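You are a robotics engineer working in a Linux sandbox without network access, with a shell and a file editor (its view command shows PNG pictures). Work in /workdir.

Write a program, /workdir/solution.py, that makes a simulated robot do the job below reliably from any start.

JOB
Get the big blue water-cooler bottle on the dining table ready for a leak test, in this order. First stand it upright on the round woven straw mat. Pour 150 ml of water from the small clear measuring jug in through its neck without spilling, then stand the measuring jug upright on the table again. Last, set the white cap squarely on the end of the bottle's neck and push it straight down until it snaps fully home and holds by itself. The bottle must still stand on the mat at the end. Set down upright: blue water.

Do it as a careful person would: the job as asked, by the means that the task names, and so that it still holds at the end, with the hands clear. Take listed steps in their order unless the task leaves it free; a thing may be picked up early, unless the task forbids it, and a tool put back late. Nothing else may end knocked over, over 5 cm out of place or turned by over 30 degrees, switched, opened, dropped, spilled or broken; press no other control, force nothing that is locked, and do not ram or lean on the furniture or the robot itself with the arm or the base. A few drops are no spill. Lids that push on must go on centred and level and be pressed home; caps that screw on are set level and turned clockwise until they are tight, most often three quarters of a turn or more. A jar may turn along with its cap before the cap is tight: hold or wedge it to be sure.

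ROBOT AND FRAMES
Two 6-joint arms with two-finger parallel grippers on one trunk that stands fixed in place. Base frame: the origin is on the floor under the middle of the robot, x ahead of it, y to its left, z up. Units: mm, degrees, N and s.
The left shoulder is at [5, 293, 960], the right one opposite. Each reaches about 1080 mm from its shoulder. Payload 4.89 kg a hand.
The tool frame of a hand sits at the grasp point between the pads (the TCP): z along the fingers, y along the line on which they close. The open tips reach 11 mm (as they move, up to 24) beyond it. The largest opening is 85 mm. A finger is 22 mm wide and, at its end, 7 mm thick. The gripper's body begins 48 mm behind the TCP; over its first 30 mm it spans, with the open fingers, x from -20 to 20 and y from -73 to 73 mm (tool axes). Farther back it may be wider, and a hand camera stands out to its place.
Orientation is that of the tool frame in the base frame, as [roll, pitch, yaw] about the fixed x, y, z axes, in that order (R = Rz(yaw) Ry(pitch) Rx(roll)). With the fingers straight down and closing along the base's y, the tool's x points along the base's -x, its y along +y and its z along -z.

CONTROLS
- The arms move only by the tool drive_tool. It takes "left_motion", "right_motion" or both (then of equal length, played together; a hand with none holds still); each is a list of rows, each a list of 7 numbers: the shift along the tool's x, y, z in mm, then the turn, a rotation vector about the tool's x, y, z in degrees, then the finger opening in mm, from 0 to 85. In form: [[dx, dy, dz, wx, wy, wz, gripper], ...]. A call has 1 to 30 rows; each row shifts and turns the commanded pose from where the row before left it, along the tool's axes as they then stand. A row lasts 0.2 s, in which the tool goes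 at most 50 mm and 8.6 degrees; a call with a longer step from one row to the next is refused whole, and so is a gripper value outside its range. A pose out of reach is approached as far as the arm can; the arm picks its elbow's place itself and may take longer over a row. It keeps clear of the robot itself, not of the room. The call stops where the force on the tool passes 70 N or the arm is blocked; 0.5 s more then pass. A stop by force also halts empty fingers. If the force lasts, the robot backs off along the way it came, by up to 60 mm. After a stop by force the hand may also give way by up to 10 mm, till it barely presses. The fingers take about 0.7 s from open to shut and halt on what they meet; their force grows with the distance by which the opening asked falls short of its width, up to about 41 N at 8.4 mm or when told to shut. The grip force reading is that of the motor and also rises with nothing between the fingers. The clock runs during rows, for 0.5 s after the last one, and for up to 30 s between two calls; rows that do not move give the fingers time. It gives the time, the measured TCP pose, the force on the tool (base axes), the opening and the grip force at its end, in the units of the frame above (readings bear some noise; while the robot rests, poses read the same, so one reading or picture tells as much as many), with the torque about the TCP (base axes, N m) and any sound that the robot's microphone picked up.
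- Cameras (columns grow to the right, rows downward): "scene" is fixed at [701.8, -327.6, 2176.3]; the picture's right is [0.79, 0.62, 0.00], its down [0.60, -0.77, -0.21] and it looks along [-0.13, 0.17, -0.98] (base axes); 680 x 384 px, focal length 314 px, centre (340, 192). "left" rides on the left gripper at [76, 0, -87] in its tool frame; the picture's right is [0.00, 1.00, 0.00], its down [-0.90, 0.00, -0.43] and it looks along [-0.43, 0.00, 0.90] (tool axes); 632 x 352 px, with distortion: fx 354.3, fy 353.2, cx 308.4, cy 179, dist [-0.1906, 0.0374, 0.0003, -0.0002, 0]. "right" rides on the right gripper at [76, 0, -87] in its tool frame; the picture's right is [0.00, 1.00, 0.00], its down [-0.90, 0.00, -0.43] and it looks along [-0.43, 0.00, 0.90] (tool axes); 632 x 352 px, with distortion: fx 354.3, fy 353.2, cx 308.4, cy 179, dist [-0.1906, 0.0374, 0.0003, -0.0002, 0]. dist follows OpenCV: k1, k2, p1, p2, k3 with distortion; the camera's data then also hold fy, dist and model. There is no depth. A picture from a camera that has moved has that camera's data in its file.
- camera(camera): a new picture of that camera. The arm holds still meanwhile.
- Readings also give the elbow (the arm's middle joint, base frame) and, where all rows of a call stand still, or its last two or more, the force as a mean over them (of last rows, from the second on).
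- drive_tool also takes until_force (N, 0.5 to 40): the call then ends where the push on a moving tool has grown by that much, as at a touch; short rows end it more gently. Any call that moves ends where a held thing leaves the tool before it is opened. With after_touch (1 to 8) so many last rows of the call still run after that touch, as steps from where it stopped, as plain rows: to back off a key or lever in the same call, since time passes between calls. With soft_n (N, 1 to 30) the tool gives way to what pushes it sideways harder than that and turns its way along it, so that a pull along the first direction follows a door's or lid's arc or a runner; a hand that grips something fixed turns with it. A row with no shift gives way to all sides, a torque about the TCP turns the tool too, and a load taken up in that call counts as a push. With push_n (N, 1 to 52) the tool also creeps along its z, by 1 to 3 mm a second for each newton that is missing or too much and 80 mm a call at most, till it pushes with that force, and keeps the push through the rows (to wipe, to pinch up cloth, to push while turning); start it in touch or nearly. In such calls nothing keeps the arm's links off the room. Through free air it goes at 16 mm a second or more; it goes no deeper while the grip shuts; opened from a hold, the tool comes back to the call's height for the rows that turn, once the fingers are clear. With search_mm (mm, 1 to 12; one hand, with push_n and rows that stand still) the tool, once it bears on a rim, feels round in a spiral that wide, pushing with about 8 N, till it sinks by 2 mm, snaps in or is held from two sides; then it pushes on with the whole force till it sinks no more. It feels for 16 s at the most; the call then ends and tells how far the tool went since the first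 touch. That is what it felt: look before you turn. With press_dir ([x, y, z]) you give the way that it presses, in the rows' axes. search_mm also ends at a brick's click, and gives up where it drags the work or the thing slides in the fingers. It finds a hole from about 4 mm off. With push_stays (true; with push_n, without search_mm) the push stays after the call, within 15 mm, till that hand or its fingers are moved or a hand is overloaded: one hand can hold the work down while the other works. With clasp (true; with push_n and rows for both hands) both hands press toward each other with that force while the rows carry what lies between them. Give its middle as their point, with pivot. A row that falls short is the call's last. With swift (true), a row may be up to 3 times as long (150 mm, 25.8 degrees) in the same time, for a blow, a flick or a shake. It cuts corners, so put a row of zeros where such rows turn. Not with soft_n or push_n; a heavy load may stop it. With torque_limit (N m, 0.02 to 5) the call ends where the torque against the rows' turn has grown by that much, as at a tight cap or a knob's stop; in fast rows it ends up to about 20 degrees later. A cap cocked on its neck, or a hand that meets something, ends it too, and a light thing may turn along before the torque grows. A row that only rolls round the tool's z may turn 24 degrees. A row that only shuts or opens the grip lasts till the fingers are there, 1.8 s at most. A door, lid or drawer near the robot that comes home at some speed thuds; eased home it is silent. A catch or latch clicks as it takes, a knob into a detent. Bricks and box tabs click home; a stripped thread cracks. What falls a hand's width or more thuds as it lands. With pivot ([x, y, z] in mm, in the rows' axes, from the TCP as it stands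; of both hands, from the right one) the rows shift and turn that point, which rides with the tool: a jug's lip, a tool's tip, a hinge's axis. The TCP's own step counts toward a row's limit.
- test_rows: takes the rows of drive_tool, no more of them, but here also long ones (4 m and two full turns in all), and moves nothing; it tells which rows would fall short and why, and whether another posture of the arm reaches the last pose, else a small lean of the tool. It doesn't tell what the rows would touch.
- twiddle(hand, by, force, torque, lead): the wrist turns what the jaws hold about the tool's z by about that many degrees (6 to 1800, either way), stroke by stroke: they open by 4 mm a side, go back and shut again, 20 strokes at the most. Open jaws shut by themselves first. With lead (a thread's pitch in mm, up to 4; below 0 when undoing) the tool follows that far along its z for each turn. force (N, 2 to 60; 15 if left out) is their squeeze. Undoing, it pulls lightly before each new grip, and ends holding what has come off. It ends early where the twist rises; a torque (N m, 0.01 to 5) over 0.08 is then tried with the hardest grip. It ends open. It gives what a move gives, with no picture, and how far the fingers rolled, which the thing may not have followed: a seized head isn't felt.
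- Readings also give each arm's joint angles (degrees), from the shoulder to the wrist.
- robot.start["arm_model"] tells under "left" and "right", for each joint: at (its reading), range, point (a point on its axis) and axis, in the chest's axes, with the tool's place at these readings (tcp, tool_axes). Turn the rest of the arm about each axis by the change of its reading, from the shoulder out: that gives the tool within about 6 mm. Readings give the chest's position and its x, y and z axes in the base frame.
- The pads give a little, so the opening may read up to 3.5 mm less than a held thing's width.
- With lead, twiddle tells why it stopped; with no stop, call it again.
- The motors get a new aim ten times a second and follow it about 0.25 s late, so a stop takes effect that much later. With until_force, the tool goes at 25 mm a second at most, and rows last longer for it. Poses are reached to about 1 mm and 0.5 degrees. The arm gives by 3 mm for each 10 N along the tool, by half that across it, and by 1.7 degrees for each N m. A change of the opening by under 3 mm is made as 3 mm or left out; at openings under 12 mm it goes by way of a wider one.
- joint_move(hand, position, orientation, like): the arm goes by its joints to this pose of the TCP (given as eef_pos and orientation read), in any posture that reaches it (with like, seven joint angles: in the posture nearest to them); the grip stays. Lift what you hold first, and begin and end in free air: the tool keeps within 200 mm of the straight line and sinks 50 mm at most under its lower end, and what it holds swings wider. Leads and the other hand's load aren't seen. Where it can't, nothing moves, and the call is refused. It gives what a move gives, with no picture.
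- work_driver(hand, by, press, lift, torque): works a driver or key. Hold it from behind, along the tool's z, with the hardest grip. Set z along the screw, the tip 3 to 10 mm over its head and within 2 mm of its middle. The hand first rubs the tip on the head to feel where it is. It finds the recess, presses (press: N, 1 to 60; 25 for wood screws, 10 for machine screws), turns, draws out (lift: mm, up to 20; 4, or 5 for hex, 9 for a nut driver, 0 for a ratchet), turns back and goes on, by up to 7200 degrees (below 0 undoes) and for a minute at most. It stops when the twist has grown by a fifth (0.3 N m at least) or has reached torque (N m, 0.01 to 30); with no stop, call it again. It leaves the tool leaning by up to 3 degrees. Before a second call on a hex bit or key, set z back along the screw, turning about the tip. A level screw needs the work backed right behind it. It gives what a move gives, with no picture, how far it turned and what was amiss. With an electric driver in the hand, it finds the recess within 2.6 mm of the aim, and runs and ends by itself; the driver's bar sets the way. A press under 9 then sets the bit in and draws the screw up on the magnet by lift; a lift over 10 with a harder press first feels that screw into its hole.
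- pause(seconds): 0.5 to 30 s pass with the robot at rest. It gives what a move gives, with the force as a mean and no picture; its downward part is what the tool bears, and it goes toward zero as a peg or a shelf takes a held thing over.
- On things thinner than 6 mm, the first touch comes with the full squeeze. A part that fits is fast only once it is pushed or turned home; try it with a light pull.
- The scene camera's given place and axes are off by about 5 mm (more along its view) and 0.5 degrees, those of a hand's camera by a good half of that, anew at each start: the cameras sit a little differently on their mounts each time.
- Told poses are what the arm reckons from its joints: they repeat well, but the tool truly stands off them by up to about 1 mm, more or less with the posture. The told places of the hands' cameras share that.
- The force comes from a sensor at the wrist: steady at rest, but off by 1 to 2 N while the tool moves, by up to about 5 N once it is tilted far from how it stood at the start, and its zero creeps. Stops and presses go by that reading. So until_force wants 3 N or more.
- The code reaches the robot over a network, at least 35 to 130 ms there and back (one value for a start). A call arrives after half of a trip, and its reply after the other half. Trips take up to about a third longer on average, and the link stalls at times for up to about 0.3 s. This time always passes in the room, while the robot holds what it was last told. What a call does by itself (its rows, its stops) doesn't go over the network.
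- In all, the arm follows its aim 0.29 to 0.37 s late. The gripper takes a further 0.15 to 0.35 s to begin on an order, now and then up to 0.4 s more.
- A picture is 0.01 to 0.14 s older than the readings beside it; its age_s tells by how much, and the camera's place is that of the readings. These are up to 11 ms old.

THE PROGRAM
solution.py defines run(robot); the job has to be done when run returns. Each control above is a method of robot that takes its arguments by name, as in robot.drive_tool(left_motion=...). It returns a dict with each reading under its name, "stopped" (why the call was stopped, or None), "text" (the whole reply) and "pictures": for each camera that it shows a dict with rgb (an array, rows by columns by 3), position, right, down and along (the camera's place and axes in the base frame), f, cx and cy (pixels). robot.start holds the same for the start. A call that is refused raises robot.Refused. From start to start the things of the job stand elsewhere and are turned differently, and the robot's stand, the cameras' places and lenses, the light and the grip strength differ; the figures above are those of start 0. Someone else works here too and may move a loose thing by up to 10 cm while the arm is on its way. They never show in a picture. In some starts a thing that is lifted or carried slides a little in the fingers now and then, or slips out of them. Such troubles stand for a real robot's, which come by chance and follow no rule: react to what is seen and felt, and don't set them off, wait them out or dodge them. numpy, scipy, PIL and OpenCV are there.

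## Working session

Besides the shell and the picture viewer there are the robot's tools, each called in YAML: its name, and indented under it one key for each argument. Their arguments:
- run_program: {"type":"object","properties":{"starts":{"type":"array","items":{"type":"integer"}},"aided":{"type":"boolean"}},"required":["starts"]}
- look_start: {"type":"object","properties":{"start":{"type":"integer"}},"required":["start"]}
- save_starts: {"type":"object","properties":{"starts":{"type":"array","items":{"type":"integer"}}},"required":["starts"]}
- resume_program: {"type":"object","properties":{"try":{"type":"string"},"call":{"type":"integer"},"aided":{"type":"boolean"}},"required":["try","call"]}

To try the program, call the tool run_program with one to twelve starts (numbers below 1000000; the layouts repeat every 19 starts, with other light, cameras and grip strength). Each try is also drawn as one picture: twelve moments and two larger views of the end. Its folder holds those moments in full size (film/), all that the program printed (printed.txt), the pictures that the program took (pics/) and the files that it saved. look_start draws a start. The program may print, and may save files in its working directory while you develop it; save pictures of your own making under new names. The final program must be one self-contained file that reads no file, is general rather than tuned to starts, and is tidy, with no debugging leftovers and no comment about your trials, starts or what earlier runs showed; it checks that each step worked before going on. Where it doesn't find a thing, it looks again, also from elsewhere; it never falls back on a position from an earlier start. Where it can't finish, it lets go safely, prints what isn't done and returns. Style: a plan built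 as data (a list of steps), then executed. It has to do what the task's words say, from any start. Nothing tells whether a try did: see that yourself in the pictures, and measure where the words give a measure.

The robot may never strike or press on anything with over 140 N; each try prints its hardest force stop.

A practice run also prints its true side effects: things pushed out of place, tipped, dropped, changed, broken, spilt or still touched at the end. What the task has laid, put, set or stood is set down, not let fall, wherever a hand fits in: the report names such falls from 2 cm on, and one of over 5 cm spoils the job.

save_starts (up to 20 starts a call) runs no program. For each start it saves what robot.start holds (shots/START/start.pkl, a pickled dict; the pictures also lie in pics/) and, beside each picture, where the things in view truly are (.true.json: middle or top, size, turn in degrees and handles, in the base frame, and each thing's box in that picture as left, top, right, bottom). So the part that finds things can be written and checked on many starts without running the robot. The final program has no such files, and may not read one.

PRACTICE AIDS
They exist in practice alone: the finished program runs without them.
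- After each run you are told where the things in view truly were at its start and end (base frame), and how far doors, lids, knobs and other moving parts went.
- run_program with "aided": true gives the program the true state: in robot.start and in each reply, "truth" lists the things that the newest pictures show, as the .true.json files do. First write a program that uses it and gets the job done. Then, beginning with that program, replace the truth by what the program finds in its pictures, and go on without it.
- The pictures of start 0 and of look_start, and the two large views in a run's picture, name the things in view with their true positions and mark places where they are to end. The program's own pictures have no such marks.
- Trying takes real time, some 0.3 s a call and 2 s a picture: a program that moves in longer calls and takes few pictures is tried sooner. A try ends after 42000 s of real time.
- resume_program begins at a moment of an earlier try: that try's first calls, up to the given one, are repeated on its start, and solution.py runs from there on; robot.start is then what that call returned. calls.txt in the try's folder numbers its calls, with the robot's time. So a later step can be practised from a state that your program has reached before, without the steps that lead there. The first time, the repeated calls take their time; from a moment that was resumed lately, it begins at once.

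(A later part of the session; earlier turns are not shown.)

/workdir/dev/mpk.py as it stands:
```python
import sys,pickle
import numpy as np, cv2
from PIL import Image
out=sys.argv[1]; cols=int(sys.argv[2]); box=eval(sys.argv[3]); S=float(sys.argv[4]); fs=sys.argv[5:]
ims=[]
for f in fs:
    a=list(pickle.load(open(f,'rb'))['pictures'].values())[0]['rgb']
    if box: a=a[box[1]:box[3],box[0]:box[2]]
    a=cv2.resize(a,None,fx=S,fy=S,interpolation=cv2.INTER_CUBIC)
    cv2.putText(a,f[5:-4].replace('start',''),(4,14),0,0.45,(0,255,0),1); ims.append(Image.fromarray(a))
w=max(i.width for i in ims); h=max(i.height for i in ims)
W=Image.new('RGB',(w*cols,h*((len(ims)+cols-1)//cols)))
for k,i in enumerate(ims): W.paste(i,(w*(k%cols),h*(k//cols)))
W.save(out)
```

run_program:
  starts: [0,3,7,18,1,2,5,6]
  aided: true

```text
start 0: the program ran to its end; ended at 99 s after 43 calls; force stops 0; side effects: spilled 178 ml or g; something was spilt; picture: runs/018_start0/film.png
truly, at the start (base frame, mm): five-gallon water jug middle [666.0, -368.0, 994.0], turned -11.0 degrees; woven place mat middle [595.0, 107.0, 757.0], turned -166.0 degrees; measuring jug middle [739.0, 501.0, 818.0], turned 59.0 degrees; dining table top [650.0, 50.0, 755.0], turned 90.0 degrees
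truly, at the end (base frame, mm): five-gallon water jug middle [666.0, -368.0, 994.0], turned -11.0 degrees; woven place mat middle [595.0, 107.0, 757.0], turned -166.0 degrees; measuring jug middle [750.0, 482.0, 818.0], turned -10.0 degrees; dining table top [650.0, 50.0, 755.0], turned 90.0 degrees; water jug cap middle [850.0, 200.0, 771.0], turned 90.0 degrees; white napkin middle [1048.0, 350.0, 756.0], its own corners [[1191.0, 180.0, 757.0], [1216.0, 482.0, 756.0], [913.0, 512.0, 758.0], [893.0, 214.0, 755.0]], 100% lying open
find_things call 1 t 0.0 wall 3 {'bottle': [1.1, 7.1], 'mat': [-1.7, 12.5], 'jug': [-3.1, 18.0]}
true_camera call 8 t 21.1 wall 42 {'bottle': [1.1, 7.1], 'mat': [-1.7, 12.5], 'cap': [1.1, 1.0], 'jug': [-3.1, 18.0]}
    mount [-0.9 -0.5  1.  -0.2 -0.5 -1. ]
gauge_water call 13 t 34.5 wall 69 {'bottle': [1.1, 7.1], 'mat': [-1.7, 12.5], 'cap': [1.1, 1.0], 'jug': [1.0, 1.1]}
    volume 210.1 top view 211.9
take_jug call 18 t 48.0 wall 101 {'bottle': [1.1, 7.1], 'mat': [-1.7, 12.5], 'cap': [1.1, 1.0]}
    upright t 49.1 [715.  523.1 991.5] [ 179.6    0.3 -161.3] F [ 0.4 -0.6 -4.7] M [25. 13. -3.] w 2.8 36.2
    TILT upright nominal 1.1 (3, [739.0, 503.0, 943.0], [877.0, 1009.0], 55.0, [[773.0, 550.0, 955.0]]) lip [ 743.6  440.4 1007.1] axis [  0.6  -1.8 100. ]
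    ready t 59.1 [ 697.8  459.6 1094.7] [127.5  -0.1 129.3] F [ 0.2 -1.3 -4.8] M [ 3.  3. 11.] w 2.8 37.2
    TILT ready nominal 53.2 (55, [725.0, 461.0, 1045.0], [948.0, 1141.0], -28.0, [[764.0, 432.0, 1078.0]]) lip [ 647.   417.3 1035.3] axis [-61.6 -51.2  59.9]
tilts 30 [61.7 64.6 67.6 70.6 71.1 71.7 72.2 72.8 73.4 73.9 74.5 75.1 75.7 76.2 76.8 77.5 78.1 78.7 79.3 80.  80.7 81.3 82.  82.7 83.5 84.2 85.  85.8 77.8 69.8]
    after t 69.3 [ 682.9  446.6 1101.8] [110.8  -0.3 129.6] F [ 0.  -2.5 -2.6] M [ 0.  4. 26.] w 2.8 36.3
    TILT after nominal 69.9 (71, [724.0, 460.0, 1059.0], [969.0, 1149.0], -37.0, [[755.0, 424.0, 1094.0]]) lip [ 647.5  416.9 1025.9] axis [-71.9 -60.4  34.4]
spill_test call 29 t 73.0 wall 909 {'bottle': [1.1, 7.1], 'mat': [-1.7, 12.5], 'cap': [1.1, 1.0]}
       79.9 ["stopped in row 9 (left hand): the force on the tool changed by as much as was asked; the commanded pose now lies on the row's line, as far along as the tool got"]
       81.1 ["stopped in row 3 (left hand): the force on the tool changed by as much as was asked; the commanded pose now lies on the row's line, as far along as the tool got"]
put_jug call 35 t 84.8 wall 943 {'bottle': [1.1, 7.1], 'mat': [-1.7, 12.5], 'cap': [1.1, 1.0], 'jug': [21.1, 11.5]}
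gauge_water call 39 t 92.6 wall 963 {'bottle': [1.1, 7.1], 'mat': [-1.7, 12.5], 'cap': [1.1, 1.0], 'jug': [-0.2, 2.5]}
GAUGED 210.1 179.3 top view 158.1
slants call 43 t 99.3 wall 979 {'bottle': [1.1, 7.1], 'mat': [-1.7, 12.5], 'cap': [1.1, 1.0], 'jug': [-0.2, 2.5]}

start 3: the program ran to its end; ended at 93 s after 42 calls; force stops 0; side effects: spilled 186 ml or g; something was spilt; picture: runs/018_start3/film.png
truly, at the start (base frame, mm): five-gallon water jug middle [664.0, -179.0, 994.0], turned -104.0 degrees; woven place mat middle [641.0, 235.0, 757.0], turned 76.0 degrees; measuring jug middle [535.0, 507.0, 818.0], turned -118.0 degrees; dining table top [650.0, 50.0, 755.0], turned 90.0 degrees
truly, at the end (base frame, mm): five-gallon water jug middle [664.0, -179.0, 994.0], turned -104.0 degrees; woven place mat middle [641.0, 235.0, 757.0], turned 76.0 degrees; measuring jug middle [557.0, 508.0, 818.0], turned -52.0 degrees; dining table top [650.0, 50.0, 755.0], turned 90.0 degrees
find_things call 1 t 0.0 wall 3 {'bottle': [-3.7, -2.4], 'mat': [-4.5, -3.6], 'jug': [-6.1, -1.8]}
true_camera call 8 t 20.7 wall 42 {'bottle': [-3.7, -2.4], 'mat': [-4.5, -3.6], 'cap': [1.0, -1.8], 'jug': [-6.1, -1.8]}
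    mount [0.1 1.6 4.2 1.2 0.3 0.1]
gauge_water call 12 t 29.9 wall 63 {'bottle': [-3.7, -2.4], 'mat': [-4.5, -3.6], 'jug': [1.4, -1.1]}
    volume 247.6 top view 247.0
take_jug call 17 t 43.5 wall 93 {'bottle': [-3.7, -2.4], 'mat': [-4.5, -3.6]}
    upright t 44.5 [504.8 516.2 990.9] [-179.9   -0.2  -77.4] F [ 0.1 -0.2 -3.9] M [-1. 20.  2.] w 3.9 35.1
    TILT upright nominal 0.61 (3, [533.0, 507.0, 946.0], [880.0, 1012.0], -116.0, [[507.0, 455.0, 958.0]]) lip [ 588.9  537.2 1007.3] axis [  1.    0.4 100. ]
    ready t 54.4 [ 551.5  561.  1091.8] [130.5  -0.9 -11. ] F [-2.4  2.1 -3.3] M [ -1. -36.  25.] w 2.7 33.3
    TILT ready nominal 50.2 (52, [564.0, 540.0, 1041.0], [944.0, 1138.0], -35.0, [[607.0, 518.0, 1075.0]]) lip [ 563.4  628.7 1036.4] axis [13.8 75.6 64. ]
tilts 30 [58.6 61.5 64.5 67.5 68.  68.5 69.  69.5 70.1 70.6 71.2 71.7 72.2 72.8 73.4 73.9 74.5 75.1 75.7 76.2 76.8 77.5 78.1 78.7 79.3 80.  80.7 81.3 73.3 65.3]
    after t 64.4 [ 554.6  577.8 1099.8] [115.1  -1.5 -10.3] F [-2.7  3.6 -0.8] M [ 10. -33.  34.] w 2.7 32.6
    TILT after nominal 65.61 (66, [565.0, 545.0, 1056.0], [963.0, 1149.0], -27.0, [[610.0, 532.0, 1093.0]]) lip [ 563.6  628.5 1028.1] axis [15.4 89.8 41.3]
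spill_test call 28 t 68.2 wall 961 {'bottle': [-3.7, -2.4], 'mat': [-4.5, -3.6]}
       75.1 ["stopped in row 8 (left hand): the force on the tool changed by as much as was asked; the commanded pose now lies on the row's line, as far along as the tool got"]
       76.3 ["stopped in row 4 (left hand): the force on the tool changed by as much as was asked; the commanded pose now lies on the row's line, as far along as the tool got"]
put_jug call 34 t 79.8 wall 996 {'bottle': [-3.7, -2.4], 'mat': [-4.5, -3.6], 'jug': [-1.4, -29.4]}
gauge_water call 38 t 87.6 wall 1015 {'bottle': [-3.7, -2.4], 'mat': [-4.5, -3.6], 'jug': [0.3, -1.8]}
GAUGED 247.6 184.5 top view 162.9
slants call 42 t 92.5 wall 1026 {'bottle': [-3.7, -2.4], 'mat': [-4.5, -3.6], 'jug': [0.3, -1.8]}

start 7: the program ran to its end; ended at 92 s after 41 calls; force stops 0; side effects: spilled 181 ml or g; something was spilt; picture: runs/018_start7/film.png
truly, at the start (base frame, mm): five-gallon water jug middle [736.0, -382.0, 994.0], turned -92.0 degrees; woven place mat middle [552.0, 26.0, 757.0], turned 155.0 degrees; measuring jug middle [499.0, 394.0, 818.0], turned -127.0 degrees; dining table top [650.0, 50.0, 755.0], turned 90.0 degrees
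truly, at the end (base frame, mm): five-gallon water jug middle [736.0, -382.0, 994.0], turned -92.0 degrees; woven place mat middle [552.0, 26.0, 757.0], turned 155.0 degrees; measuring jug middle [498.0, 397.0, 818.0], turned -144.0 degrees; dining table top [650.0, 50.0, 755.0], turned 90.0 degrees
find_things call 1 t 0.0 wall 2 {'bottle': [1.3, -4.9], 'mat': [-0.2, -3.0], 'jug': [-1.4, -0.9]}
true_camera call 8 t 20.6 wall 42 {'bottle': [1.3, -4.9], 'mat': [-0.2, -3.0], 'cap': [1.8, 0.9], 'jug': [-1.4, -0.9]}
    mount [-1.2 -1.7  8.8  0.1  0.7  0.3]
gauge_water call 12 t 28.9 wall 61 {'bottle': [1.3, -4.9], 'mat': [-0.2, -3.0], 'jug': [1.9, 1.1]}
    volume 216.7 top view 220.9
take_jug call 17 t 43.2 wall 93 {'bottle': [1.3, -4.9], 'mat': [-0.2, -3.0], 'cap': [1.8, 0.9]}
    upright t 44.2 [523.8 371.8 991. ] [-179.9   -0.2 -167.9] F [ 0.  -0.2 -4.8] M [-14.  -5.   0.] w 2.8 16.8
    TILT upright nominal 0.78 (3, [502.0, 394.0, 946.0], [880.0, 1012.0], -132.0, [[463.0, 351.0, 958.0]]) lip [ 505.3  457.1 1008.3] axis [  0.6   1.2 100. ]
    ready t 52.3 [ 506.9  449.4 1093.2] [-127.7    0.1 -169.9] F [-0.1 -2.4 -3.8] M [35.  3.  1.] w 2.8 16.7
    TILT ready nominal 52.8 (54, [494.0, 428.0, 1045.0], [948.0, 1141.0], -147.0, [[449.0, 407.0, 1078.0]]) lip [ 495.   515.5 1034.9] axis [-13.6  78.5  60.5]
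tilts 30 [61.1 64.1 67.1 70.1 70.6 71.1 71.7 72.2 72.8 73.3 73.9 74.5 75.  75.6 76.2 76.8 77.4 78.  78.7 79.3 80.  80.6 81.3 82.  82.7 83.4 84.2 84.9 76.9 68.9]
    after t 62.2 [ 503.6  467.8 1100.8] [-111.3    0.6 -170. ] F [-0.4 -1.9 -1.1] M [37.  7.  2.] w 2.8 16.7
    TILT after nominal 69.2 (70, [493.0, 433.0, 1059.0], [969.0, 1150.0], -156.0, [[447.0, 423.0, 1095.0]]) lip [ 495.8  515.1 1025.9] axis [-16.1  92.1  35.5]
spill_test call 28 t 66.0 wall 868 {'bottle': [1.3, -4.9], 'mat': [-0.2, -3.0]}
       73.5 ["stopped in row 11 (left hand): the force on the tool changed by as much as was asked; the commanded pose now lies on the row's line, as far along as the tool got"]
put_jug call 33 t 77.1 wall 903 {'bottle': [1.3, -4.9], 'mat': [-0.2, -3.0], 'jug': [1.8, -29.7]}
gauge_water call 37 t 87.1 wall 928 {'bottle': [1.3, -4.9], 'mat': [-0.2, -3.0], 'jug': [1.7, 0.4]}
GAUGED 216.7 175.3 top view 156.9
slants call 41 t 91.8 wall 941 {'bottle': [1.3, -4.9], 'mat': [-0.2, -3.0], 'jug': [1.7, 0.4]}

start 18: the program ran to its end; ended at 97 s after 41 calls; force stops 0; side effects: spilled 178 ml or g; something was spilt; picture: runs/018_start18/film.png
truly, at the start (base frame, mm): five-gallon water jug middle [640.0, -108.0, 994.0], turned 9.0 degrees; woven place mat middle [596.0, 287.0, 757.0], turned 13.0 degrees; measuring jug middle [568.0, 529.0, 818.0], turned -34.0 degrees; dining table top [700.0, 50.0, 755.0], turned 90.0 degrees
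truly, at the end (base frame, mm): five-gallon water jug middle [640.0, -108.0, 994.0], turned 9.0 degrees; woven place mat middle [596.0, 287.0, 757.0], turned 13.0 degrees; measuring jug middle [565.0, 525.0, 818.0], turned -36.0 degrees; dining table top [700.0, 50.0, 755.0], turned 90.0 degrees
find_things call 1 t 0.0 wall 2 {'bottle': [-1.6, -2.2], 'mat': [-7.0, -1.8], 'jug': [-10.2, -1.1]}
true_camera call 8 t 21.0 wall 41 {'bottle': [-1.6, -2.2], 'mat': [-7.0, -1.8], 'cap': [0.1, -1.5], 'jug': [-10.2, -1.1]}
    mount [-0.5  0.6 -1.6 -0.8  0.4 -0.9]
gauge_water call 12 t 30.5 wall 59 {'bottle': [-1.6, -2.2], 'mat': [-7.0, -1.8], 'jug': [-0.4, -1.1]}
    volume 208.0 top view 212.3
take_jug call 17 t 45.4 wall 95 {'bottle': [-1.6, -2.2], 'mat': [-7.0, -1.8]}
    upright t 46.4 [553.6 497.8 991.3] [-179.5    0.1 -173.9] F [ 0.4  0.2 -4. ] M [-17.   4.  -1.] w 3.2 25.1
    TILT upright nominal 1.0 (3, [566.0, 525.0, 945.0], [879.0, 1012.0], -30.0, [[617.0, 496.0, 957.0]]) lip [ 545.   584.5 1007.2] axis [ -0.2   1.7 100. ]
    ready t 54.9 [ 542.8  577.9 1094.4] [-126.7   -0.3 -169.3] F [ 0.8  0.5 -4.8] M [  0.   2. -14.] w 3.2 25.1
    TILT ready nominal 53.8 (55, [562.0, 560.0, 1046.0], [950.0, 1143.0], -12.0, [[610.0, 557.0, 1080.0]]) lip [ 531.1  642.2 1034.6] axis [-14.5  79.4  59.1]
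tilts 30 [61.8 64.8 67.8 70.8 71.3 71.9 72.4 73.  73.5 74.1 74.7 75.3 75.8 76.4 77.  77.7 78.3 78.9 79.6 80.2 80.9 81.6 82.3 83.  83.7 84.5 85.2 86.1 78.1 70.1]
    after t 65.1 [ 539.2  597.2 1101.9] [-110.2   -0.2 -169.9] F [ 1.4  2.2 -3.1] M [ -8.  -2. -26.] w 3.2 25.0
    TILT after nominal 70.3 (71, [560.0, 567.0, 1062.0], [971.0, 1152.0], -3.0, [[607.0, 573.0, 1098.0]]) lip [ 531.7  642.2 1026. ] axis [-16.2  92.7  33.7]
spill_test call 28 t 69.1 wall 891 {'bottle': [-1.6, -2.2], 'mat': [-7.0, -1.8]}
       77.0 ["stopped in row 12 (left hand): the force on the tool changed by as much as was asked; the commanded pose now lies on the row's line, as far along as the tool got"]
put_jug call 33 t 80.7 wall 927 {'bottle': [-1.6, -2.2], 'mat': [-7.0, -1.8], 'jug': [10.7, -29.2]}
gauge_water call 37 t 92.0 wall 952 {'bottle': [-1.6, -2.2], 'mat': [-7.0, -1.8], 'jug': [0.8, -1.4]}
GAUGED 208.0 173.1 top view 153.4
slants call 41 t 96.8 wall 964 {'bottle': [-1.6, -2.2], 'mat': [-7.0, -1.8], 'jug': [0.8, -1.4]}

start 1: the program ran to its end; ended at 108 s after 42 calls; force stops 0; side effects: spilled 180 ml or g; something was spilt; picture: runs/018_start1/film.png
truly, at the start (base frame, mm): five-gallon water jug middle [624.0, -378.0, 994.0], turned -91.0 degrees; woven place mat middle [543.0, 124.0, 757.0], turned 121.0 degrees; measuring jug middle [713.0, 481.0, 818.0], turned 114.0 degrees; dining table top [650.0, 0.0, 755.0], turned 90.0 degrees
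truly, at the end (base frame, mm): five-gallon water jug middle [624.0, -378.0, 994.0], turned -91.0 degrees; woven place mat middle [543.0, 124.0, 757.0], turned 121.0 degrees; measuring jug middle [721.0, 481.0, 818.0], turned 98.0 degrees; dining table top [650.0, 0.0, 755.0], turned 90.0 degrees; water jug cap middle [850.0, 150.0, 771.0], turned 90.0 degrees; white napkin middle [1048.0, 300.0, 756.0], its own corners [[1191.0, 130.0, 757.0], [1216.0, 432.0, 756.0], [913.0, 462.0, 758.0], [893.0, 164.0, 755.0]], 100% lying open
find_things call 1 t 0.0 wall 3 {'bottle': [-4.0, 6.1], 'mat': [-7.0, 9.3], 'jug': [-6.4, 10.4]}
true_camera call 8 t 21.1 wall 43 {'bottle': [-4.0, 6.1], 'mat': [-7.0, 9.3], 'cap': [1.1, -2.9], 'jug': [-6.4, 10.4]}
    mount [0.4 1.3 1.4 0.7 0.4 1.1]
gauge_water call 13 t 35.0 wall 73 {'bottle': [-4.0, 6.1], 'mat': [-7.0, 9.3], 'cap': [1.1, -2.9], 'jug': [1.6, -2.8]}
    volume 192.5 top view 205.2
take_jug call 18 t 48.2 wall 103 {'bottle': [-4.0, 6.1], 'mat': [-7.0, 9.3], 'cap': [1.1, -2.9]}
    upright t 49.2 [743.2 493.8 991.3] [179.7  -0.2 154. ] F [ 0.2  0.3 -4.7] M [ 9. -7.  0.] w 2.9 22.2
    TILT upright nominal 1.08 (3, [715.0, 479.0, 946.0], [880.0, 1013.0], 118.0, [[687.0, 530.0, 958.0]]) lip [ 705.4  415.4 1007.8] axis [ -0.1  -1.9 100. ]
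    ready t 58.1 [ 693.7  431.6 1094.9] [125.8  -0.2 129.4] F [-3.  -0.2 -4.7] M [ -6. -25. -15.] w 2.9 22.7
    TILT ready nominal 54.9 (56, [697.0, 459.0, 1047.0], [951.0, 1143.0], 107.0, [[676.0, 503.0, 1081.0]]) lip [ 643.9  390.5 1034.3] axis [-62.9 -52.4  57.5]
tilts 30 [63.1 66.1 69.1 72.1 72.7 73.2 73.8 74.4 75.  75.5 76.1 76.7 77.3 78.  78.6 79.2 79.9 80.5 81.2 81.9 82.6 83.3 84.1 84.8 85.6 86.5 87.3 88.2 80.2 72.2]
    after t 68.4 [ 677.5  417.4 1101.8] [108.2  -0.1 129.7] F [-3.5  0.6 -2.8] M [-11. -16. -28.] w 2.9 22.7
    TILT after nominal 72.5 (73, [691.0, 454.0, 1062.0], [974.0, 1151.0], 118.0, [[661.0, 490.0, 1098.0]]) lip [ 644.4  389.6 1024.5] axis [-73.1 -61.2  30.1]
spill_test call 29 t 72.4 wall 857 {'bottle': [-4.0, 6.1], 'mat': [-7.0, 9.3]}
       80.5 ["stopped in row 12 (left hand): the force on the tool changed by as much as was asked; the commanded pose now lies on the row's line, as far along as the tool got"]
put_jug call 34 t 84.1 wall 1044 {'bottle': [-4.0, 6.1], 'mat': [-7.0, 9.3], 'jug': [23.6, 22.1]}
GAUGED 192.5 the water in the jug cannot be seen
slants call 42 t 108.2 wall 1389 {'bottle': [-4.0, 6.1], 'mat': [-7.0, 9.3], 'cap': [1.1, -2.9], 'jug': [2.4, -3.4]}

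start 2: the program ran to its end; ended at 115 s after 47 calls; force stops 0; side effects: spilled 185 ml or g; something was spilt; picture: runs/018_start2/film.png
truly, at the start (base frame, mm): five-gallon water jug middle [555.0, -233.0, 994.0], turned 92.0 degrees; woven place mat middle [541.0, 72.0, 757.0], turned -36.0 degrees; measuring jug middle [522.0, 363.0, 818.0], turned 49.0 degrees; dining table top [650.0, 100.0, 755.0], turned 90.0 degrees
truly, at the end (base frame, mm): five-gallon water jug middle [555.0, -233.0, 994.0], turned 92.0 degrees; woven place mat middle [541.0, 72.0, 757.0], turned -36.0 degrees; measuring jug middle [519.0, 330.0, 818.0], turned -53.0 degrees; dining table top [650.0, 100.0, 755.0], turned 90.0 degrees; water jug cap middle [850.0, 250.0, 771.0], turned 90.0 degrees
find_things call 1 t 0.0 wall 2 {'bottle': [9.1, -7.0], 'mat': [9.5, -6.6], 'jug': [7.7, -5.8]}
true_camera call 8 t 21.1 wall 41 {'bottle': [9.1, -7.0], 'mat': [9.5, -6.6], 'cap': [1.0, 0.9], 'jug': [7.7, -5.8]}
    mount [-2.7 -1.6 -4.  -0.4  0.8  1.5]
gauge_water call 13 t 34.7 wall 67 {'bottle': [9.1, -7.0], 'mat': [9.5, -6.6], 'cap': [1.0, 0.9], 'jug': [0.3, 1.4]}
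    volume 205.2 top view 210.3
take_jug call 23 t 61.1 wall 121 {'bottle': [9.1, -7.0], 'mat': [9.5, -6.6], 'cap': [1.0, 0.9]}
    upright t 62.2 [549.6 347.8 991.4] [-179.7   -0.1  -91.7] F [ 0.4 -0.9 -4.5] M [ 12. -10.   0.] w 3.9 41.9
    TILT upright nominal 1.12 (3, [525.0, 364.0, 946.0], [880.0, 1012.0], 49.0, [[562.0, 408.0, 958.0]]) lip [ 462.5  351.2 1007.1] axis [ -1.9   0.4 100. ]
    ready t 73.3 [ 491.3  447.5 1094.5] [-126.7   -0.6 -169.7] F [ 1.3 -3.6 -8.4] M [-5. 14. -8.] w 3.9 42.0
    TILT ready nominal 54.1 (56, [509.0, 430.0, 1047.0], [949.0, 1144.0], -14.0, [[557.0, 426.0, 1082.0]]) lip [ 479.9  511.5 1034.3] axis [-13.7  79.8  58.6]
tilts 30 [62.1 65.1 68.  71.  71.6 72.1 72.7 73.2 73.8 74.4 74.9 75.5 76.1 76.7 77.3 77.9 78.6 79.2 79.9 80.5 81.2 81.9 82.6 83.3 84.  84.8 85.6 86.4 78.4 70.4]
    after t 83.6 [ 487.3  466.3 1101.6] [-110.2   -0.3 -169.9] F [ 2.3 -4.  -6.1] M [-20.  18. -20.] w 3.9 41.6
    TILT after nominal 70.6 (72, [508.0, 436.0, 1062.0], [971.0, 1152.0], -4.0, [[553.0, 443.0, 1099.0]]) lip [ 479.8  510.9 1025.4] axis [-16.2  92.9  33.2]
spill_test call 34 t 87.6 wall 975 {'bottle': [9.1, -7.0], 'mat': [9.5, -6.6]}
       95.7 ["stopped in row 11 (left hand): the force on the tool changed by as much as was asked; the commanded pose now lies on the row's line, as far along as the tool got"]
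put_jug call 39 t 99.3 wall 1011 {'bottle': [9.1, -7.0], 'mat': [9.5, -6.6], 'jug': [21.6, -88.8]}
gauge_water call 43 t 109.8 wall 1038 {'bottle': [9.1, -7.0], 'mat': [9.5, -6.6], 'cap': [1.0, 0.9], 'jug': [0.7, 2.3]}
GAUGED 205.2 173.4 top view 169.7
slants call 47 t 114.6 wall 1052 {'bottle': [9.1, -7.0], 'mat': [9.5, -6.6], 'cap': [1.0, 0.9], 'jug': [0.7, 2.3]}

start 5: the program ran to its end; ended at 98 s after 40 calls; force stops 0; side effects: spilled 178 ml or g; something was spilt; picture: runs/018_start5/film.png
truly, at the start (base frame, mm): five-gallon water jug middle [657.0, -197.0, 994.0], turned -18.0 degrees; woven place mat middle [559.0, 181.0, 757.0], turned -142.0 degrees; measuring jug middle [735.0, 410.0, 818.0], turned -5.0 degrees; dining table top [650.0, 50.0, 755.0], turned 90.0 degrees
truly, at the end (base frame, mm): five-gallon water jug middle [657.0, -197.0, 994.0], turned -18.0 degrees; woven place mat middle [559.0, 181.0, 757.0], turned -142.0 degrees; measuring jug middle [736.0, 405.0, 818.0], turned -21.0 degrees; dining table top [650.0, 50.0, 755.0], turned 90.0 degrees; water jug cap middle [850.0, 200.0, 771.0], turned 90.0 degrees; white napkin middle [1048.0, 350.0, 756.0], its own corners [[1191.0, 180.0, 757.0], [1216.0, 482.0, 756.0], [913.0, 512.0, 758.0], [893.0, 214.0, 755.0]], 100% lying open
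find_things call 1 t 0.0 wall 3 {'bottle': [-3.8, -6.7], 'mat': [-3.0, -7.6], 'jug': [-1.4, -8.9]}
true_camera call 8 t 21.0 wall 43 {'bottle': [-3.8, -6.7], 'mat': [-3.0, -7.6], 'cap': [-1.0, -1.9], 'jug': [-1.4, -8.9]}
    mount [1.3 0.2 1.4 1.7 0.1 2.3]
gauge_water call 13 t 35.8 wall 72 {'bottle': [-3.8, -6.7], 'mat': [-3.0, -7.6], 'cap': [-1.0, -1.9], 'jug': [-1.4, -1.8]}
    volume 199.8 top view 201.9
take_jug call 18 t 49.4 wall 102 {'bottle': [-3.8, -6.7], 'mat': [-3.0, -7.6], 'cap': [-1.0, -1.9]}
    upright t 50.6 [743.2 437.7 991.2] [179.7  -0.2 134.5] F [ 0.1 -0.2 -4.7] M [14. -6. -2.] w 4.4 34.3
    TILT upright nominal 1.0 (3, [736.0, 410.0, 946.0], [879.0, 1012.0], -6.0, [[794.0, 404.0, 958.0]]) lip [ 681.3  376.2 1007. ] axis [ -1.1  -1.3 100. ]
    ready t 59.8 [ 676.   394.7 1094.6] [126.2  -0.4 109.7] F [-0.2 -0.8 -5.6] M [14. -8.  8.] w 4.4 33.7
    TILT ready nominal 54.5 (56, [701.0, 389.0, 1048.0], [950.0, 1145.0], -46.0, [[728.0, 350.0, 1084.0]]) lip [ 615.2  373.  1033.8] axis [-76.6 -27.7  58.1]
tilts 30 [62.5 65.5 68.5 71.5 72.  72.6 73.2 73.7 74.3 74.9 75.4 76.  76.6 77.2 77.9 78.5 79.1 79.8 80.4 81.1 81.8 82.5 83.2 83.9 84.7 85.5 86.3 87.2 79.2 71.2]
    after t 70.3 [ 656.6  388.1 1101.5] [109.4  -0.4 109.7] F [-1.  -1.2 -4.3] M [ 16. -20.  11.] w 4.4 34.3
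    TILT after nominal 71.3 (72, [694.0, 386.0, 1063.0], [972.0, 1153.0], -57.0, [[711.0, 344.0, 1101.0]]) lip [ 614.9  373.3 1024.7] axis [-89.2 -32.   32.1]
spill_test call 29 t 74.4 wall 875 {'bottle': [-3.8, -6.7], 'mat': [-3.0, -7.6], 'cap': [-1.0, -1.9]}
       82.7 ["stopped in row 12 (left hand): the force on the tool changed by as much as was asked; the commanded pose now lies on the row's line, as far along as the tool got"]
put_jug call 34 t 86.7 wall 1022 {'bottle': [-3.8, -6.7], 'mat': [-3.0, -7.6], 'cap': [-1.0, -1.9], 'jug': [31.3, 5.7]}
GAUGED 199.8 the water in the jug cannot be seen
slants call 40 t 98.0 wall 1052 {'bottle': [-3.8, -6.7], 'mat': [-3.0, -7.6], 'cap': [-1.0, -1.9], 'jug': [-1.5, -2.5]}

start 6: the program ran to its end; ended at 91 s after 39 calls; force stops 0; side effects: spilled 182 ml or g; something was spilt; picture: runs/018_start6/film.png
truly, at the start (base frame, mm): five-gallon water jug middle [568.0, -312.0, 994.0], turned 95.0 degrees; woven place mat middle [766.0, 38.0, 757.0], turned -27.0 degrees; measuring jug middle [535.0, 363.0, 818.0], turned 128.0 degrees; dining table top [650.0, 100.0, 755.0], turned 90.0 degrees
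truly, at the end (base frame, mm): five-gallon water jug middle [568.0, -312.0, 994.0], turned 95.0 degrees; woven place mat middle [766.0, 38.0, 757.0], turned -27.0 degrees; measuring jug middle [528.0, 351.0, 818.0], turned 173.0 degrees; dining table top [650.0, 100.0, 755.0], turned 90.0 degrees; water jug cap middle [850.0, 250.0, 771.0], turned 90.0 degrees
find_things call 1 t 0.0 wall 3 {'bottle': [-4.1, 7.2], 'mat': [-5.8, 11.5], 'jug': [-9.3, 13.4]}
true_camera call 8 t 21.0 wall 42 {'bottle': [-4.1, 7.2], 'mat': [-5.8, 11.5], 'cap': [1.2, 1.0], 'jug': [-9.3, 13.4]}
    mount [ 1.2 -1.4 -5.7 -0.9  1.4  3.2]
gauge_water call 12 t 30.6 wall 61 {'bottle': [-4.1, 7.2], 'mat': [-5.8, 11.5], 'cap': [1.2, 1.0], 'jug': [0.1, 0.5]}
    volume 240.1 top view 240.0
take_jug call 17 t 43.5 wall 90 {'bottle': [-4.1, 7.2], 'mat': [-5.8, 11.5], 'cap': [1.2, 1.0]}
    upright t 44.6 [556.6 387.5 990.7] [179.5  -0.3 168.3] F [-0.1  0.4 -5.2] M [10. -6. -1.] w 3.0 31.8
    TILT upright nominal 1.2 (3, [536.0, 366.0, 946.0], [879.0, 1012.0], 132.0, [[497.0, 409.0, 957.0]]) lip [ 540.   301.9 1007. ] axis [ -0.4  -2.1 100. ]
    ready t 53.0 [ 566.3  251.9 1091.8] [ 129.7   -1.1 -170.5] F [-0.6 -0.3 -5.7] M [  0.  -6. -18.] w 3.0 32.1
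    TILT ready nominal 51.0 (53, [547.0, 267.0, 1043.0], [946.0, 1140.0], 165.0, [[499.0, 272.0, 1078.0]]) lip [ 577.6  184.2 1035.7] axis [ 13.5 -76.5  62.9]
tilts 30 [59.2 62.1 65.1 68.1 68.6 69.1 69.7 70.2 70.7 71.3 71.8 72.4 72.9 73.5 74.  74.6 75.2 75.8 76.4 77.  77.6 78.2 78.8 79.5 80.1 80.8 81.5 82.2 74.2 66.2]
    after t 63.0 [ 568.7  235.2 1099.9] [ 114.5   -1.  -170. ] F [-1.5 -1.2 -3.2] M [  0. -15. -34.] w 3.0 31.6
    TILT after nominal 66.2 (67, [548.0, 261.0, 1057.0], [965.0, 1150.0], 174.0, [[501.0, 258.0, 1094.0]]) lip [ 577.4  184.4 1027.8] axis [ 16.1 -90.1  40.4]
spill_test call 28 t 66.7 wall 942 {'bottle': [-4.1, 7.2], 'mat': [-5.8, 11.5], 'cap': [1.2, 1.0]}
       74.7 ["stopped in row 11 (left hand): the force on the tool changed by as much as was asked; the commanded pose now lies on the row's line, as far along as the tool got"]
put_jug call 33 t 78.3 wall 975 {'bottle': [-4.1, 7.2], 'mat': [-5.8, 11.5], 'cap': [1.2, 1.0], 'jug': [-20.0, 88.2]}
GAUGED 240.1 the water in the jug cannot be seen
slants call 39 t 91.1 wall 1009 {'bottle': [-4.1, 7.2], 'mat': [-5.8, 11.5], 'cap': [1.2, 1.0], 'jug': [1.8, 0.4]}
```

```bash
cd /workdir; for d in runs/018_*; do echo $d; grep -E "TILT|GAUGED|Trouble|Error|upright t|ready t|after t|spill_test call" $d/printed.txt | cut -c1-190; done
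```

```text
runs/018_start0
    upright t 49.1 [715.  523.1 991.5] [ 179.6    0.3 -161.3] F [ 0.4 -0.6 -4.7] M [25. 13. -3.] w 2.8 36.2
    TILT upright nominal 1.1 (3, [739.0, 503.0, 943.0], [877.0, 1009.0], 55.0, [[773.0, 550.0, 955.0]]) lip [ 743.6  440.4 1007.1] axis [  0.6  -1.8 100. ]
    ready t 59.1 [ 697.8  459.6 1094.7] [127.5  -0.1 129.3] F [ 0.2 -1.3 -4.8] M [ 3.  3. 11.] w 2.8 37.2
    TILT ready nominal 53.2 (55, [725.0, 461.0, 1045.0], [948.0, 1141.0], -28.0, [[764.0, 432.0, 1078.0]]) lip [ 647.   417.3 1035.3] axis [-61.6 -51.2  59.9]
    after t 69.3 [ 682.9  446.6 1101.8] [110.8  -0.3 129.6] F [ 0.  -2.5 -2.6] M [ 0.  4. 26.] w 2.8 36.3
    TILT after nominal 69.9 (71, [724.0, 460.0, 1059.0], [969.0, 1149.0], -37.0, [[755.0, 424.0, 1094.0]]) lip [ 647.5  416.9 1025.9] axis [-71.9 -60.4  34.4]
spill_test call 29 t 73.0 wall 909 {'bottle': [1.1, 7.1], 'mat': [-1.7, 12.5], 'cap': [1.1, 1.0]}
GAUGED 210.1 179.3 top view 158.1
runs/018_start1
    upright t 49.2 [743.2 493.8 991.3] [179.7  -0.2 154. ] F [ 0.2  0.3 -4.7] M [ 9. -7.  0.] w 2.9 22.2
    TILT upright nominal 1.08 (3, [715.0, 479.0, 946.0], [880.0, 1013.0], 118.0, [[687.0, 530.0, 958.0]]) lip [ 705.4  415.4 1007.8] axis [ -0.1  -1.9 100. ]
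    ready t 58.1 [ 693.7  431.6 1094.9] [125.8  -0.2 129.4] F [-3.  -0.2 -4.7] M [ -6. -25. -15.] w 2.9 22.7
    TILT ready nominal 54.9 (56, [697.0, 459.0, 1047.0], [951.0, 1143.0], 107.0, [[676.0, 503.0, 1081.0]]) lip [ 643.9  390.5 1034.3] axis [-62.9 -52.4  57.5]
    after t 68.4 [ 677.5  417.4 1101.8] [108.2  -0.1 129.7] F [-3.5  0.6 -2.8] M [-11. -16. -28.] w 2.9 22.7
    TILT after nominal 72.5 (73, [691.0, 454.0, 1062.0], [974.0, 1151.0], 118.0, [[661.0, 490.0, 1098.0]]) lip [ 644.4  389.6 1024.5] axis [-73.1 -61.2  30.1]
spill_test call 29 t 72.4 wall 857 {'bottle': [-4.0, 6.1], 'mat': [-7.0, 9.3]}
GAUGED 192.5 the water in the jug cannot be seen
runs/018_start18
    upright t 46.4 [553.6 497.8 991.3] [-179.5    0.1 -173.9] F [ 0.4  0.2 -4. ] M [-17.   4.  -1.] w 3.2 25.1
    TILT upright nominal 1.0 (3, [566.0, 525.0, 945.0], [879.0, 1012.0], -30.0, [[617.0, 496.0, 957.0]]) lip [ 545.   584.5 1007.2] axis [ -0.2   1.7 100. ]
    ready t 54.9 [ 542.8  577.9 1094.4] [-126.7   -0.3 -169.3] F [ 0.8  0.5 -4.8] M [  0.   2. -14.] w 3.2 25.1
    TILT ready nominal 53.8 (55, [562.0, 560.0, 1046.0], [950.0, 1143.0], -12.0, [[610.0, 557.0, 1080.0]]) lip [ 531.1  642.2 1034.6] axis [-14.5  79.4  59.1]
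    after t 65.1 [ 539.2  597.2 1101.9] [-110.2   -0.2 -169.9] F [ 1.4  2.2 -3.1] M [ -8.  -2. -26.] w 3.2 25.0
    TILT after nominal 70.3 (71, [560.0, 567.0, 1062.0], [971.0, 1152.0], -3.0, [[607.0, 573.0, 1098.0]]) lip [ 531.7  642.2 1026. ] axis [-16.2  92.7  33.7]
spill_test call 28 t 69.1 wall 891 {'bottle': [-1.6, -2.2], 'mat': [-7.0, -1.8]}
GAUGED 208.0 173.1 top view 153.4
runs/018_start2
    upright t 62.2 [549.6 347.8 991.4] [-179.7   -0.1  -91.7] F [ 0.4 -0.9 -4.5] M [ 12. -10.   0.] w 3.9 41.9
    TILT upright nominal 1.12 (3, [525.0, 364.0, 946.0], [880.0, 1012.0], 49.0, [[562.0, 408.0, 958.0]]) lip [ 462.5  351.2 1007.1] axis [ -1.9   0.4 100. ]
    ready t 73.3 [ 491.3  447.5 1094.5] [-126.7   -0.6 -169.7] F [ 1.3 -3.6 -8.4] M [-5. 14. -8.] w 3.9 42.0
    TILT ready nominal 54.1 (56, [509.0, 430.0, 1047.0], [949.0, 1144.0], -14.0, [[557.0, 426.0, 1082.0]]) lip [ 479.9  511.5 1034.3] axis [-13.7  79.8  58.6]
    after t 83.6 [ 487.3  466.3 1101.6] [-110.2   -0.3 -169.9] F [ 2.3 -4.  -6.1] M [-20.  18. -20.] w 3.9 41.6
    TILT after nominal 70.6 (72, [508.0, 436.0, 1062.0], [971.0, 1152.0], -4.0, [[553.0, 443.0, 1099.0]]) lip [ 479.8  510.9 1025.4] axis [-16.2  92.9  33.2]
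spill_test call 34 t 87.6 wall 975 {'bottle': [9.1, -7.0], 'mat': [9.5, -6.6]}
GAUGED 205.2 173.4 top view 169.7
runs/018_start3
    upright t 44.5 [504.8 516.2 990.9] [-179.9   -0.2  -77.4] F [ 0.1 -0.2 -3.9] M [-1. 20.  2.] w 3.9 35.1
    TILT upright nominal 0.61 (3, [533.0, 507.0, 946.0], [880.0, 1012.0], -116.0, [[507.0, 455.0, 958.0]]) lip [ 588.9  537.2 1007.3] axis [  1.    0.4 100. ]
    ready t 54.4 [ 551.5  561.  1091.8] [130.5  -0.9 -11. ] F [-2.4  2.1 -3.3] M [ -1. -36.  25.] w 2.7 33.3
    TILT ready nominal 50.2 (52, [564.0, 540.0, 1041.0], [944.0, 1138.0], -35.0, [[607.0, 518.0, 1075.0]]) lip [ 563.4  628.7 1036.4] axis [13.8 75.6 64. ]
    after t 64.4 [ 554.6  577.8 1099.8] [115.1  -1.5 -10.3] F [-2.7  3.6 -0.8] M [ 10. -33.  34.] w 2.7 32.6
    TILT after nominal 65.61 (66, [565.0, 545.0, 1056.0], [963.0, 1149.0], -27.0, [[610.0, 532.0, 1093.0]]) lip [ 563.6  628.5 1028.1] axis [15.4 89.8 41.3]
spill_test call 28 t 68.2 wall 961 {'bottle': [-3.7, -2.4], 'mat': [-4.5, -3.6]}
GAUGED 247.6 184.5 top view 162.9
runs/018_start5
    upright t 50.6 [743.2 437.7 991.2] [179.7  -0.2 134.5] F [ 0.1 -0.2 -4.7] M [14. -6. -2.] w 4.4 34.3
    TILT upright nominal 1.0 (3, [736.0, 410.0, 946.0], [879.0, 1012.0], -6.0, [[794.0, 404.0, 958.0]]) lip [ 681.3  376.2 1007. ] axis [ -1.1  -1.3 100. ]
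    ready t 59.8 [ 676.   394.7 1094.6] [126.2  -0.4 109.7] F [-0.2 -0.8 -5.6] M [14. -8.  8.] w 4.4 33.7
    TILT ready nominal 54.5 (56, [701.0, 389.0, 1048.0], [950.0, 1145.0], -46.0, [[728.0, 350.0, 1084.0]]) lip [ 615.2  373.  1033.8] axis [-76.6 -27.7  58.1]
    after t 70.3 [ 656.6  388.1 1101.5] [109.4  -0.4 109.7] F [-1.  -1.2 -4.3] M [ 16. -20.  11.] w 4.4 34.3
    TILT after nominal 71.3 (72, [694.0, 386.0, 1063.0], [972.0, 1153.0], -57.0, [[711.0, 344.0, 1101.0]]) lip [ 614.9  373.3 1024.7] axis [-89.2 -32.   32.1]
spill_test call 29 t 74.4 wall 875 {'bottle': [-3.8, -6.7], 'mat': [-3.0, -7.6], 'cap': [-1.0, -1.9]}
GAUGED 199.8 the water in the jug cannot be seen
runs/018_start6
    upright t 44.6 [556.6 387.5 990.7] [179.5  -0.3 168.3] F [-0.1  0.4 -5.2] M [10. -6. -1.] w 3.0 31.8
    TILT upright nominal 1.2 (3, [536.0, 366.0, 946.0], [879.0, 1012.0], 132.0, [[497.0, 409.0, 957.0]]) lip [ 540.   301.9 1007. ] axis [ -0.4  -2.1 100. ]
    ready t 53.0 [ 566.3  251.9 1091.8] [ 129.7   -1.1 -170.5] F [-0.6 -0.3 -5.7] M [  0.  -6. -18.] w 3.0 32.1
    TILT ready nominal 51.0 (53, [547.0, 267.0, 1043.0], [946.0, 1140.0], 165.0, [[499.0, 272.0, 1078.0]]) lip [ 577.6  184.2 1035.7] axis [ 13.5 -76.5  62.9]
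    after t 63.0 [ 568.7  235.2 1099.9] [ 114.5   -1.  -170. ] F [-1.5 -1.2 -3.2] M [  0. -15. -34.] w 3.0 31.6
    TILT after nominal 66.2 (67, [548.0, 261.0, 1057.0], [965.0, 1150.0], 174.0, [[501.0, 258.0, 1094.0]]) lip [ 577.4  184.4 1027.8] axis [ 16.1 -90.1  40.4]
spill_test call 28 t 66.7 wall 942 {'bottle': [-4.1, 7.2], 'mat': [-5.8, 11.5], 'cap': [1.2, 1.0]}
GAUGED 240.1 the water in the jug cannot be seen
runs/018_start7
    upright t 44.2 [523.8 371.8 991. ] [-179.9   -0.2 -167.9] F [ 0.  -0.2 -4.8] M [-14.  -5.   0.] w 2.8 16.8
    TILT upright nominal 0.78 (3, [502.0, 394.0, 946.0], [880.0, 1012.0], -132.0, [[463.0, 351.0, 958.0]]) lip [ 505.3  457.1 1008.3] axis [  0.6   1.2 100. ]
    ready t 52.3 [ 506.9  449.4 1093.2] [-127.7    0.1 -169.9] F [-0.1 -2.4 -3.8] M [35.  3.  1.] w 2.8 16.7
    TILT ready nominal 52.8 (54, [494.0, 428.0, 1045.0], [948.0, 1141.0], -147.0, [[449.0, 407.0, 1078.0]]) lip [ 495.   515.5 1034.9] axis [-13.6  78.5  60.5]
    after t 62.2 [ 503.6  467.8 1100.8] [-111.3    0.6 -170. ] F [-0.4 -1.9 -1.1] M [37.  7.  2.] w 2.8 16.7
    TILT after nominal 69.2 (70, [493.0, 433.0, 1059.0], [969.0, 1150.0], -156.0, [[447.0, 423.0, 1095.0]]) lip [ 495.8  515.1 1025.9] axis [-16.1  92.1  35.5]
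spill_test call 28 t 66.0 wall 868 {'bottle': [1.3, -4.9], 'mat': [-0.2, -3.0]}
GAUGED 216.7 175.3 top view 156.9
```

```bash
cd /workdir; for s in 6 3 5; do ls runs/018_start$s | grep -E "^v" | tail -5 | tr '\n' ' '; echo; done; python3 dev/mpk.py /tmp/m.png 4 "(190,70,430,290)" 1.7 $(ls runs/018_start6/v*.pkl | tail -3) $(ls runs/018_start5/v*.pkl | tail -3 | head -1) $(ls runs/018_start3/v*.pkl | tail -4) $(ls runs/018_start2/v*.pkl | tail -4)
```

```text
v09_left_spill_test.pkl v10_left_spill_test.pkl v11_left_gauge_water.pkl v12_left_slants.pkl v13_left_slants.pkl 
v10_left_spill_test.pkl v11_left_gauge_water.pkl v12_left_gauge_water.pkl v13_left_slants.pkl v14_left_slants.pkl 
v09_left_spill_test.pkl v10_left_spill_test.pkl v11_left_gauge_water.pkl v12_left_slants.pkl v13_left_slants.pkl 
```

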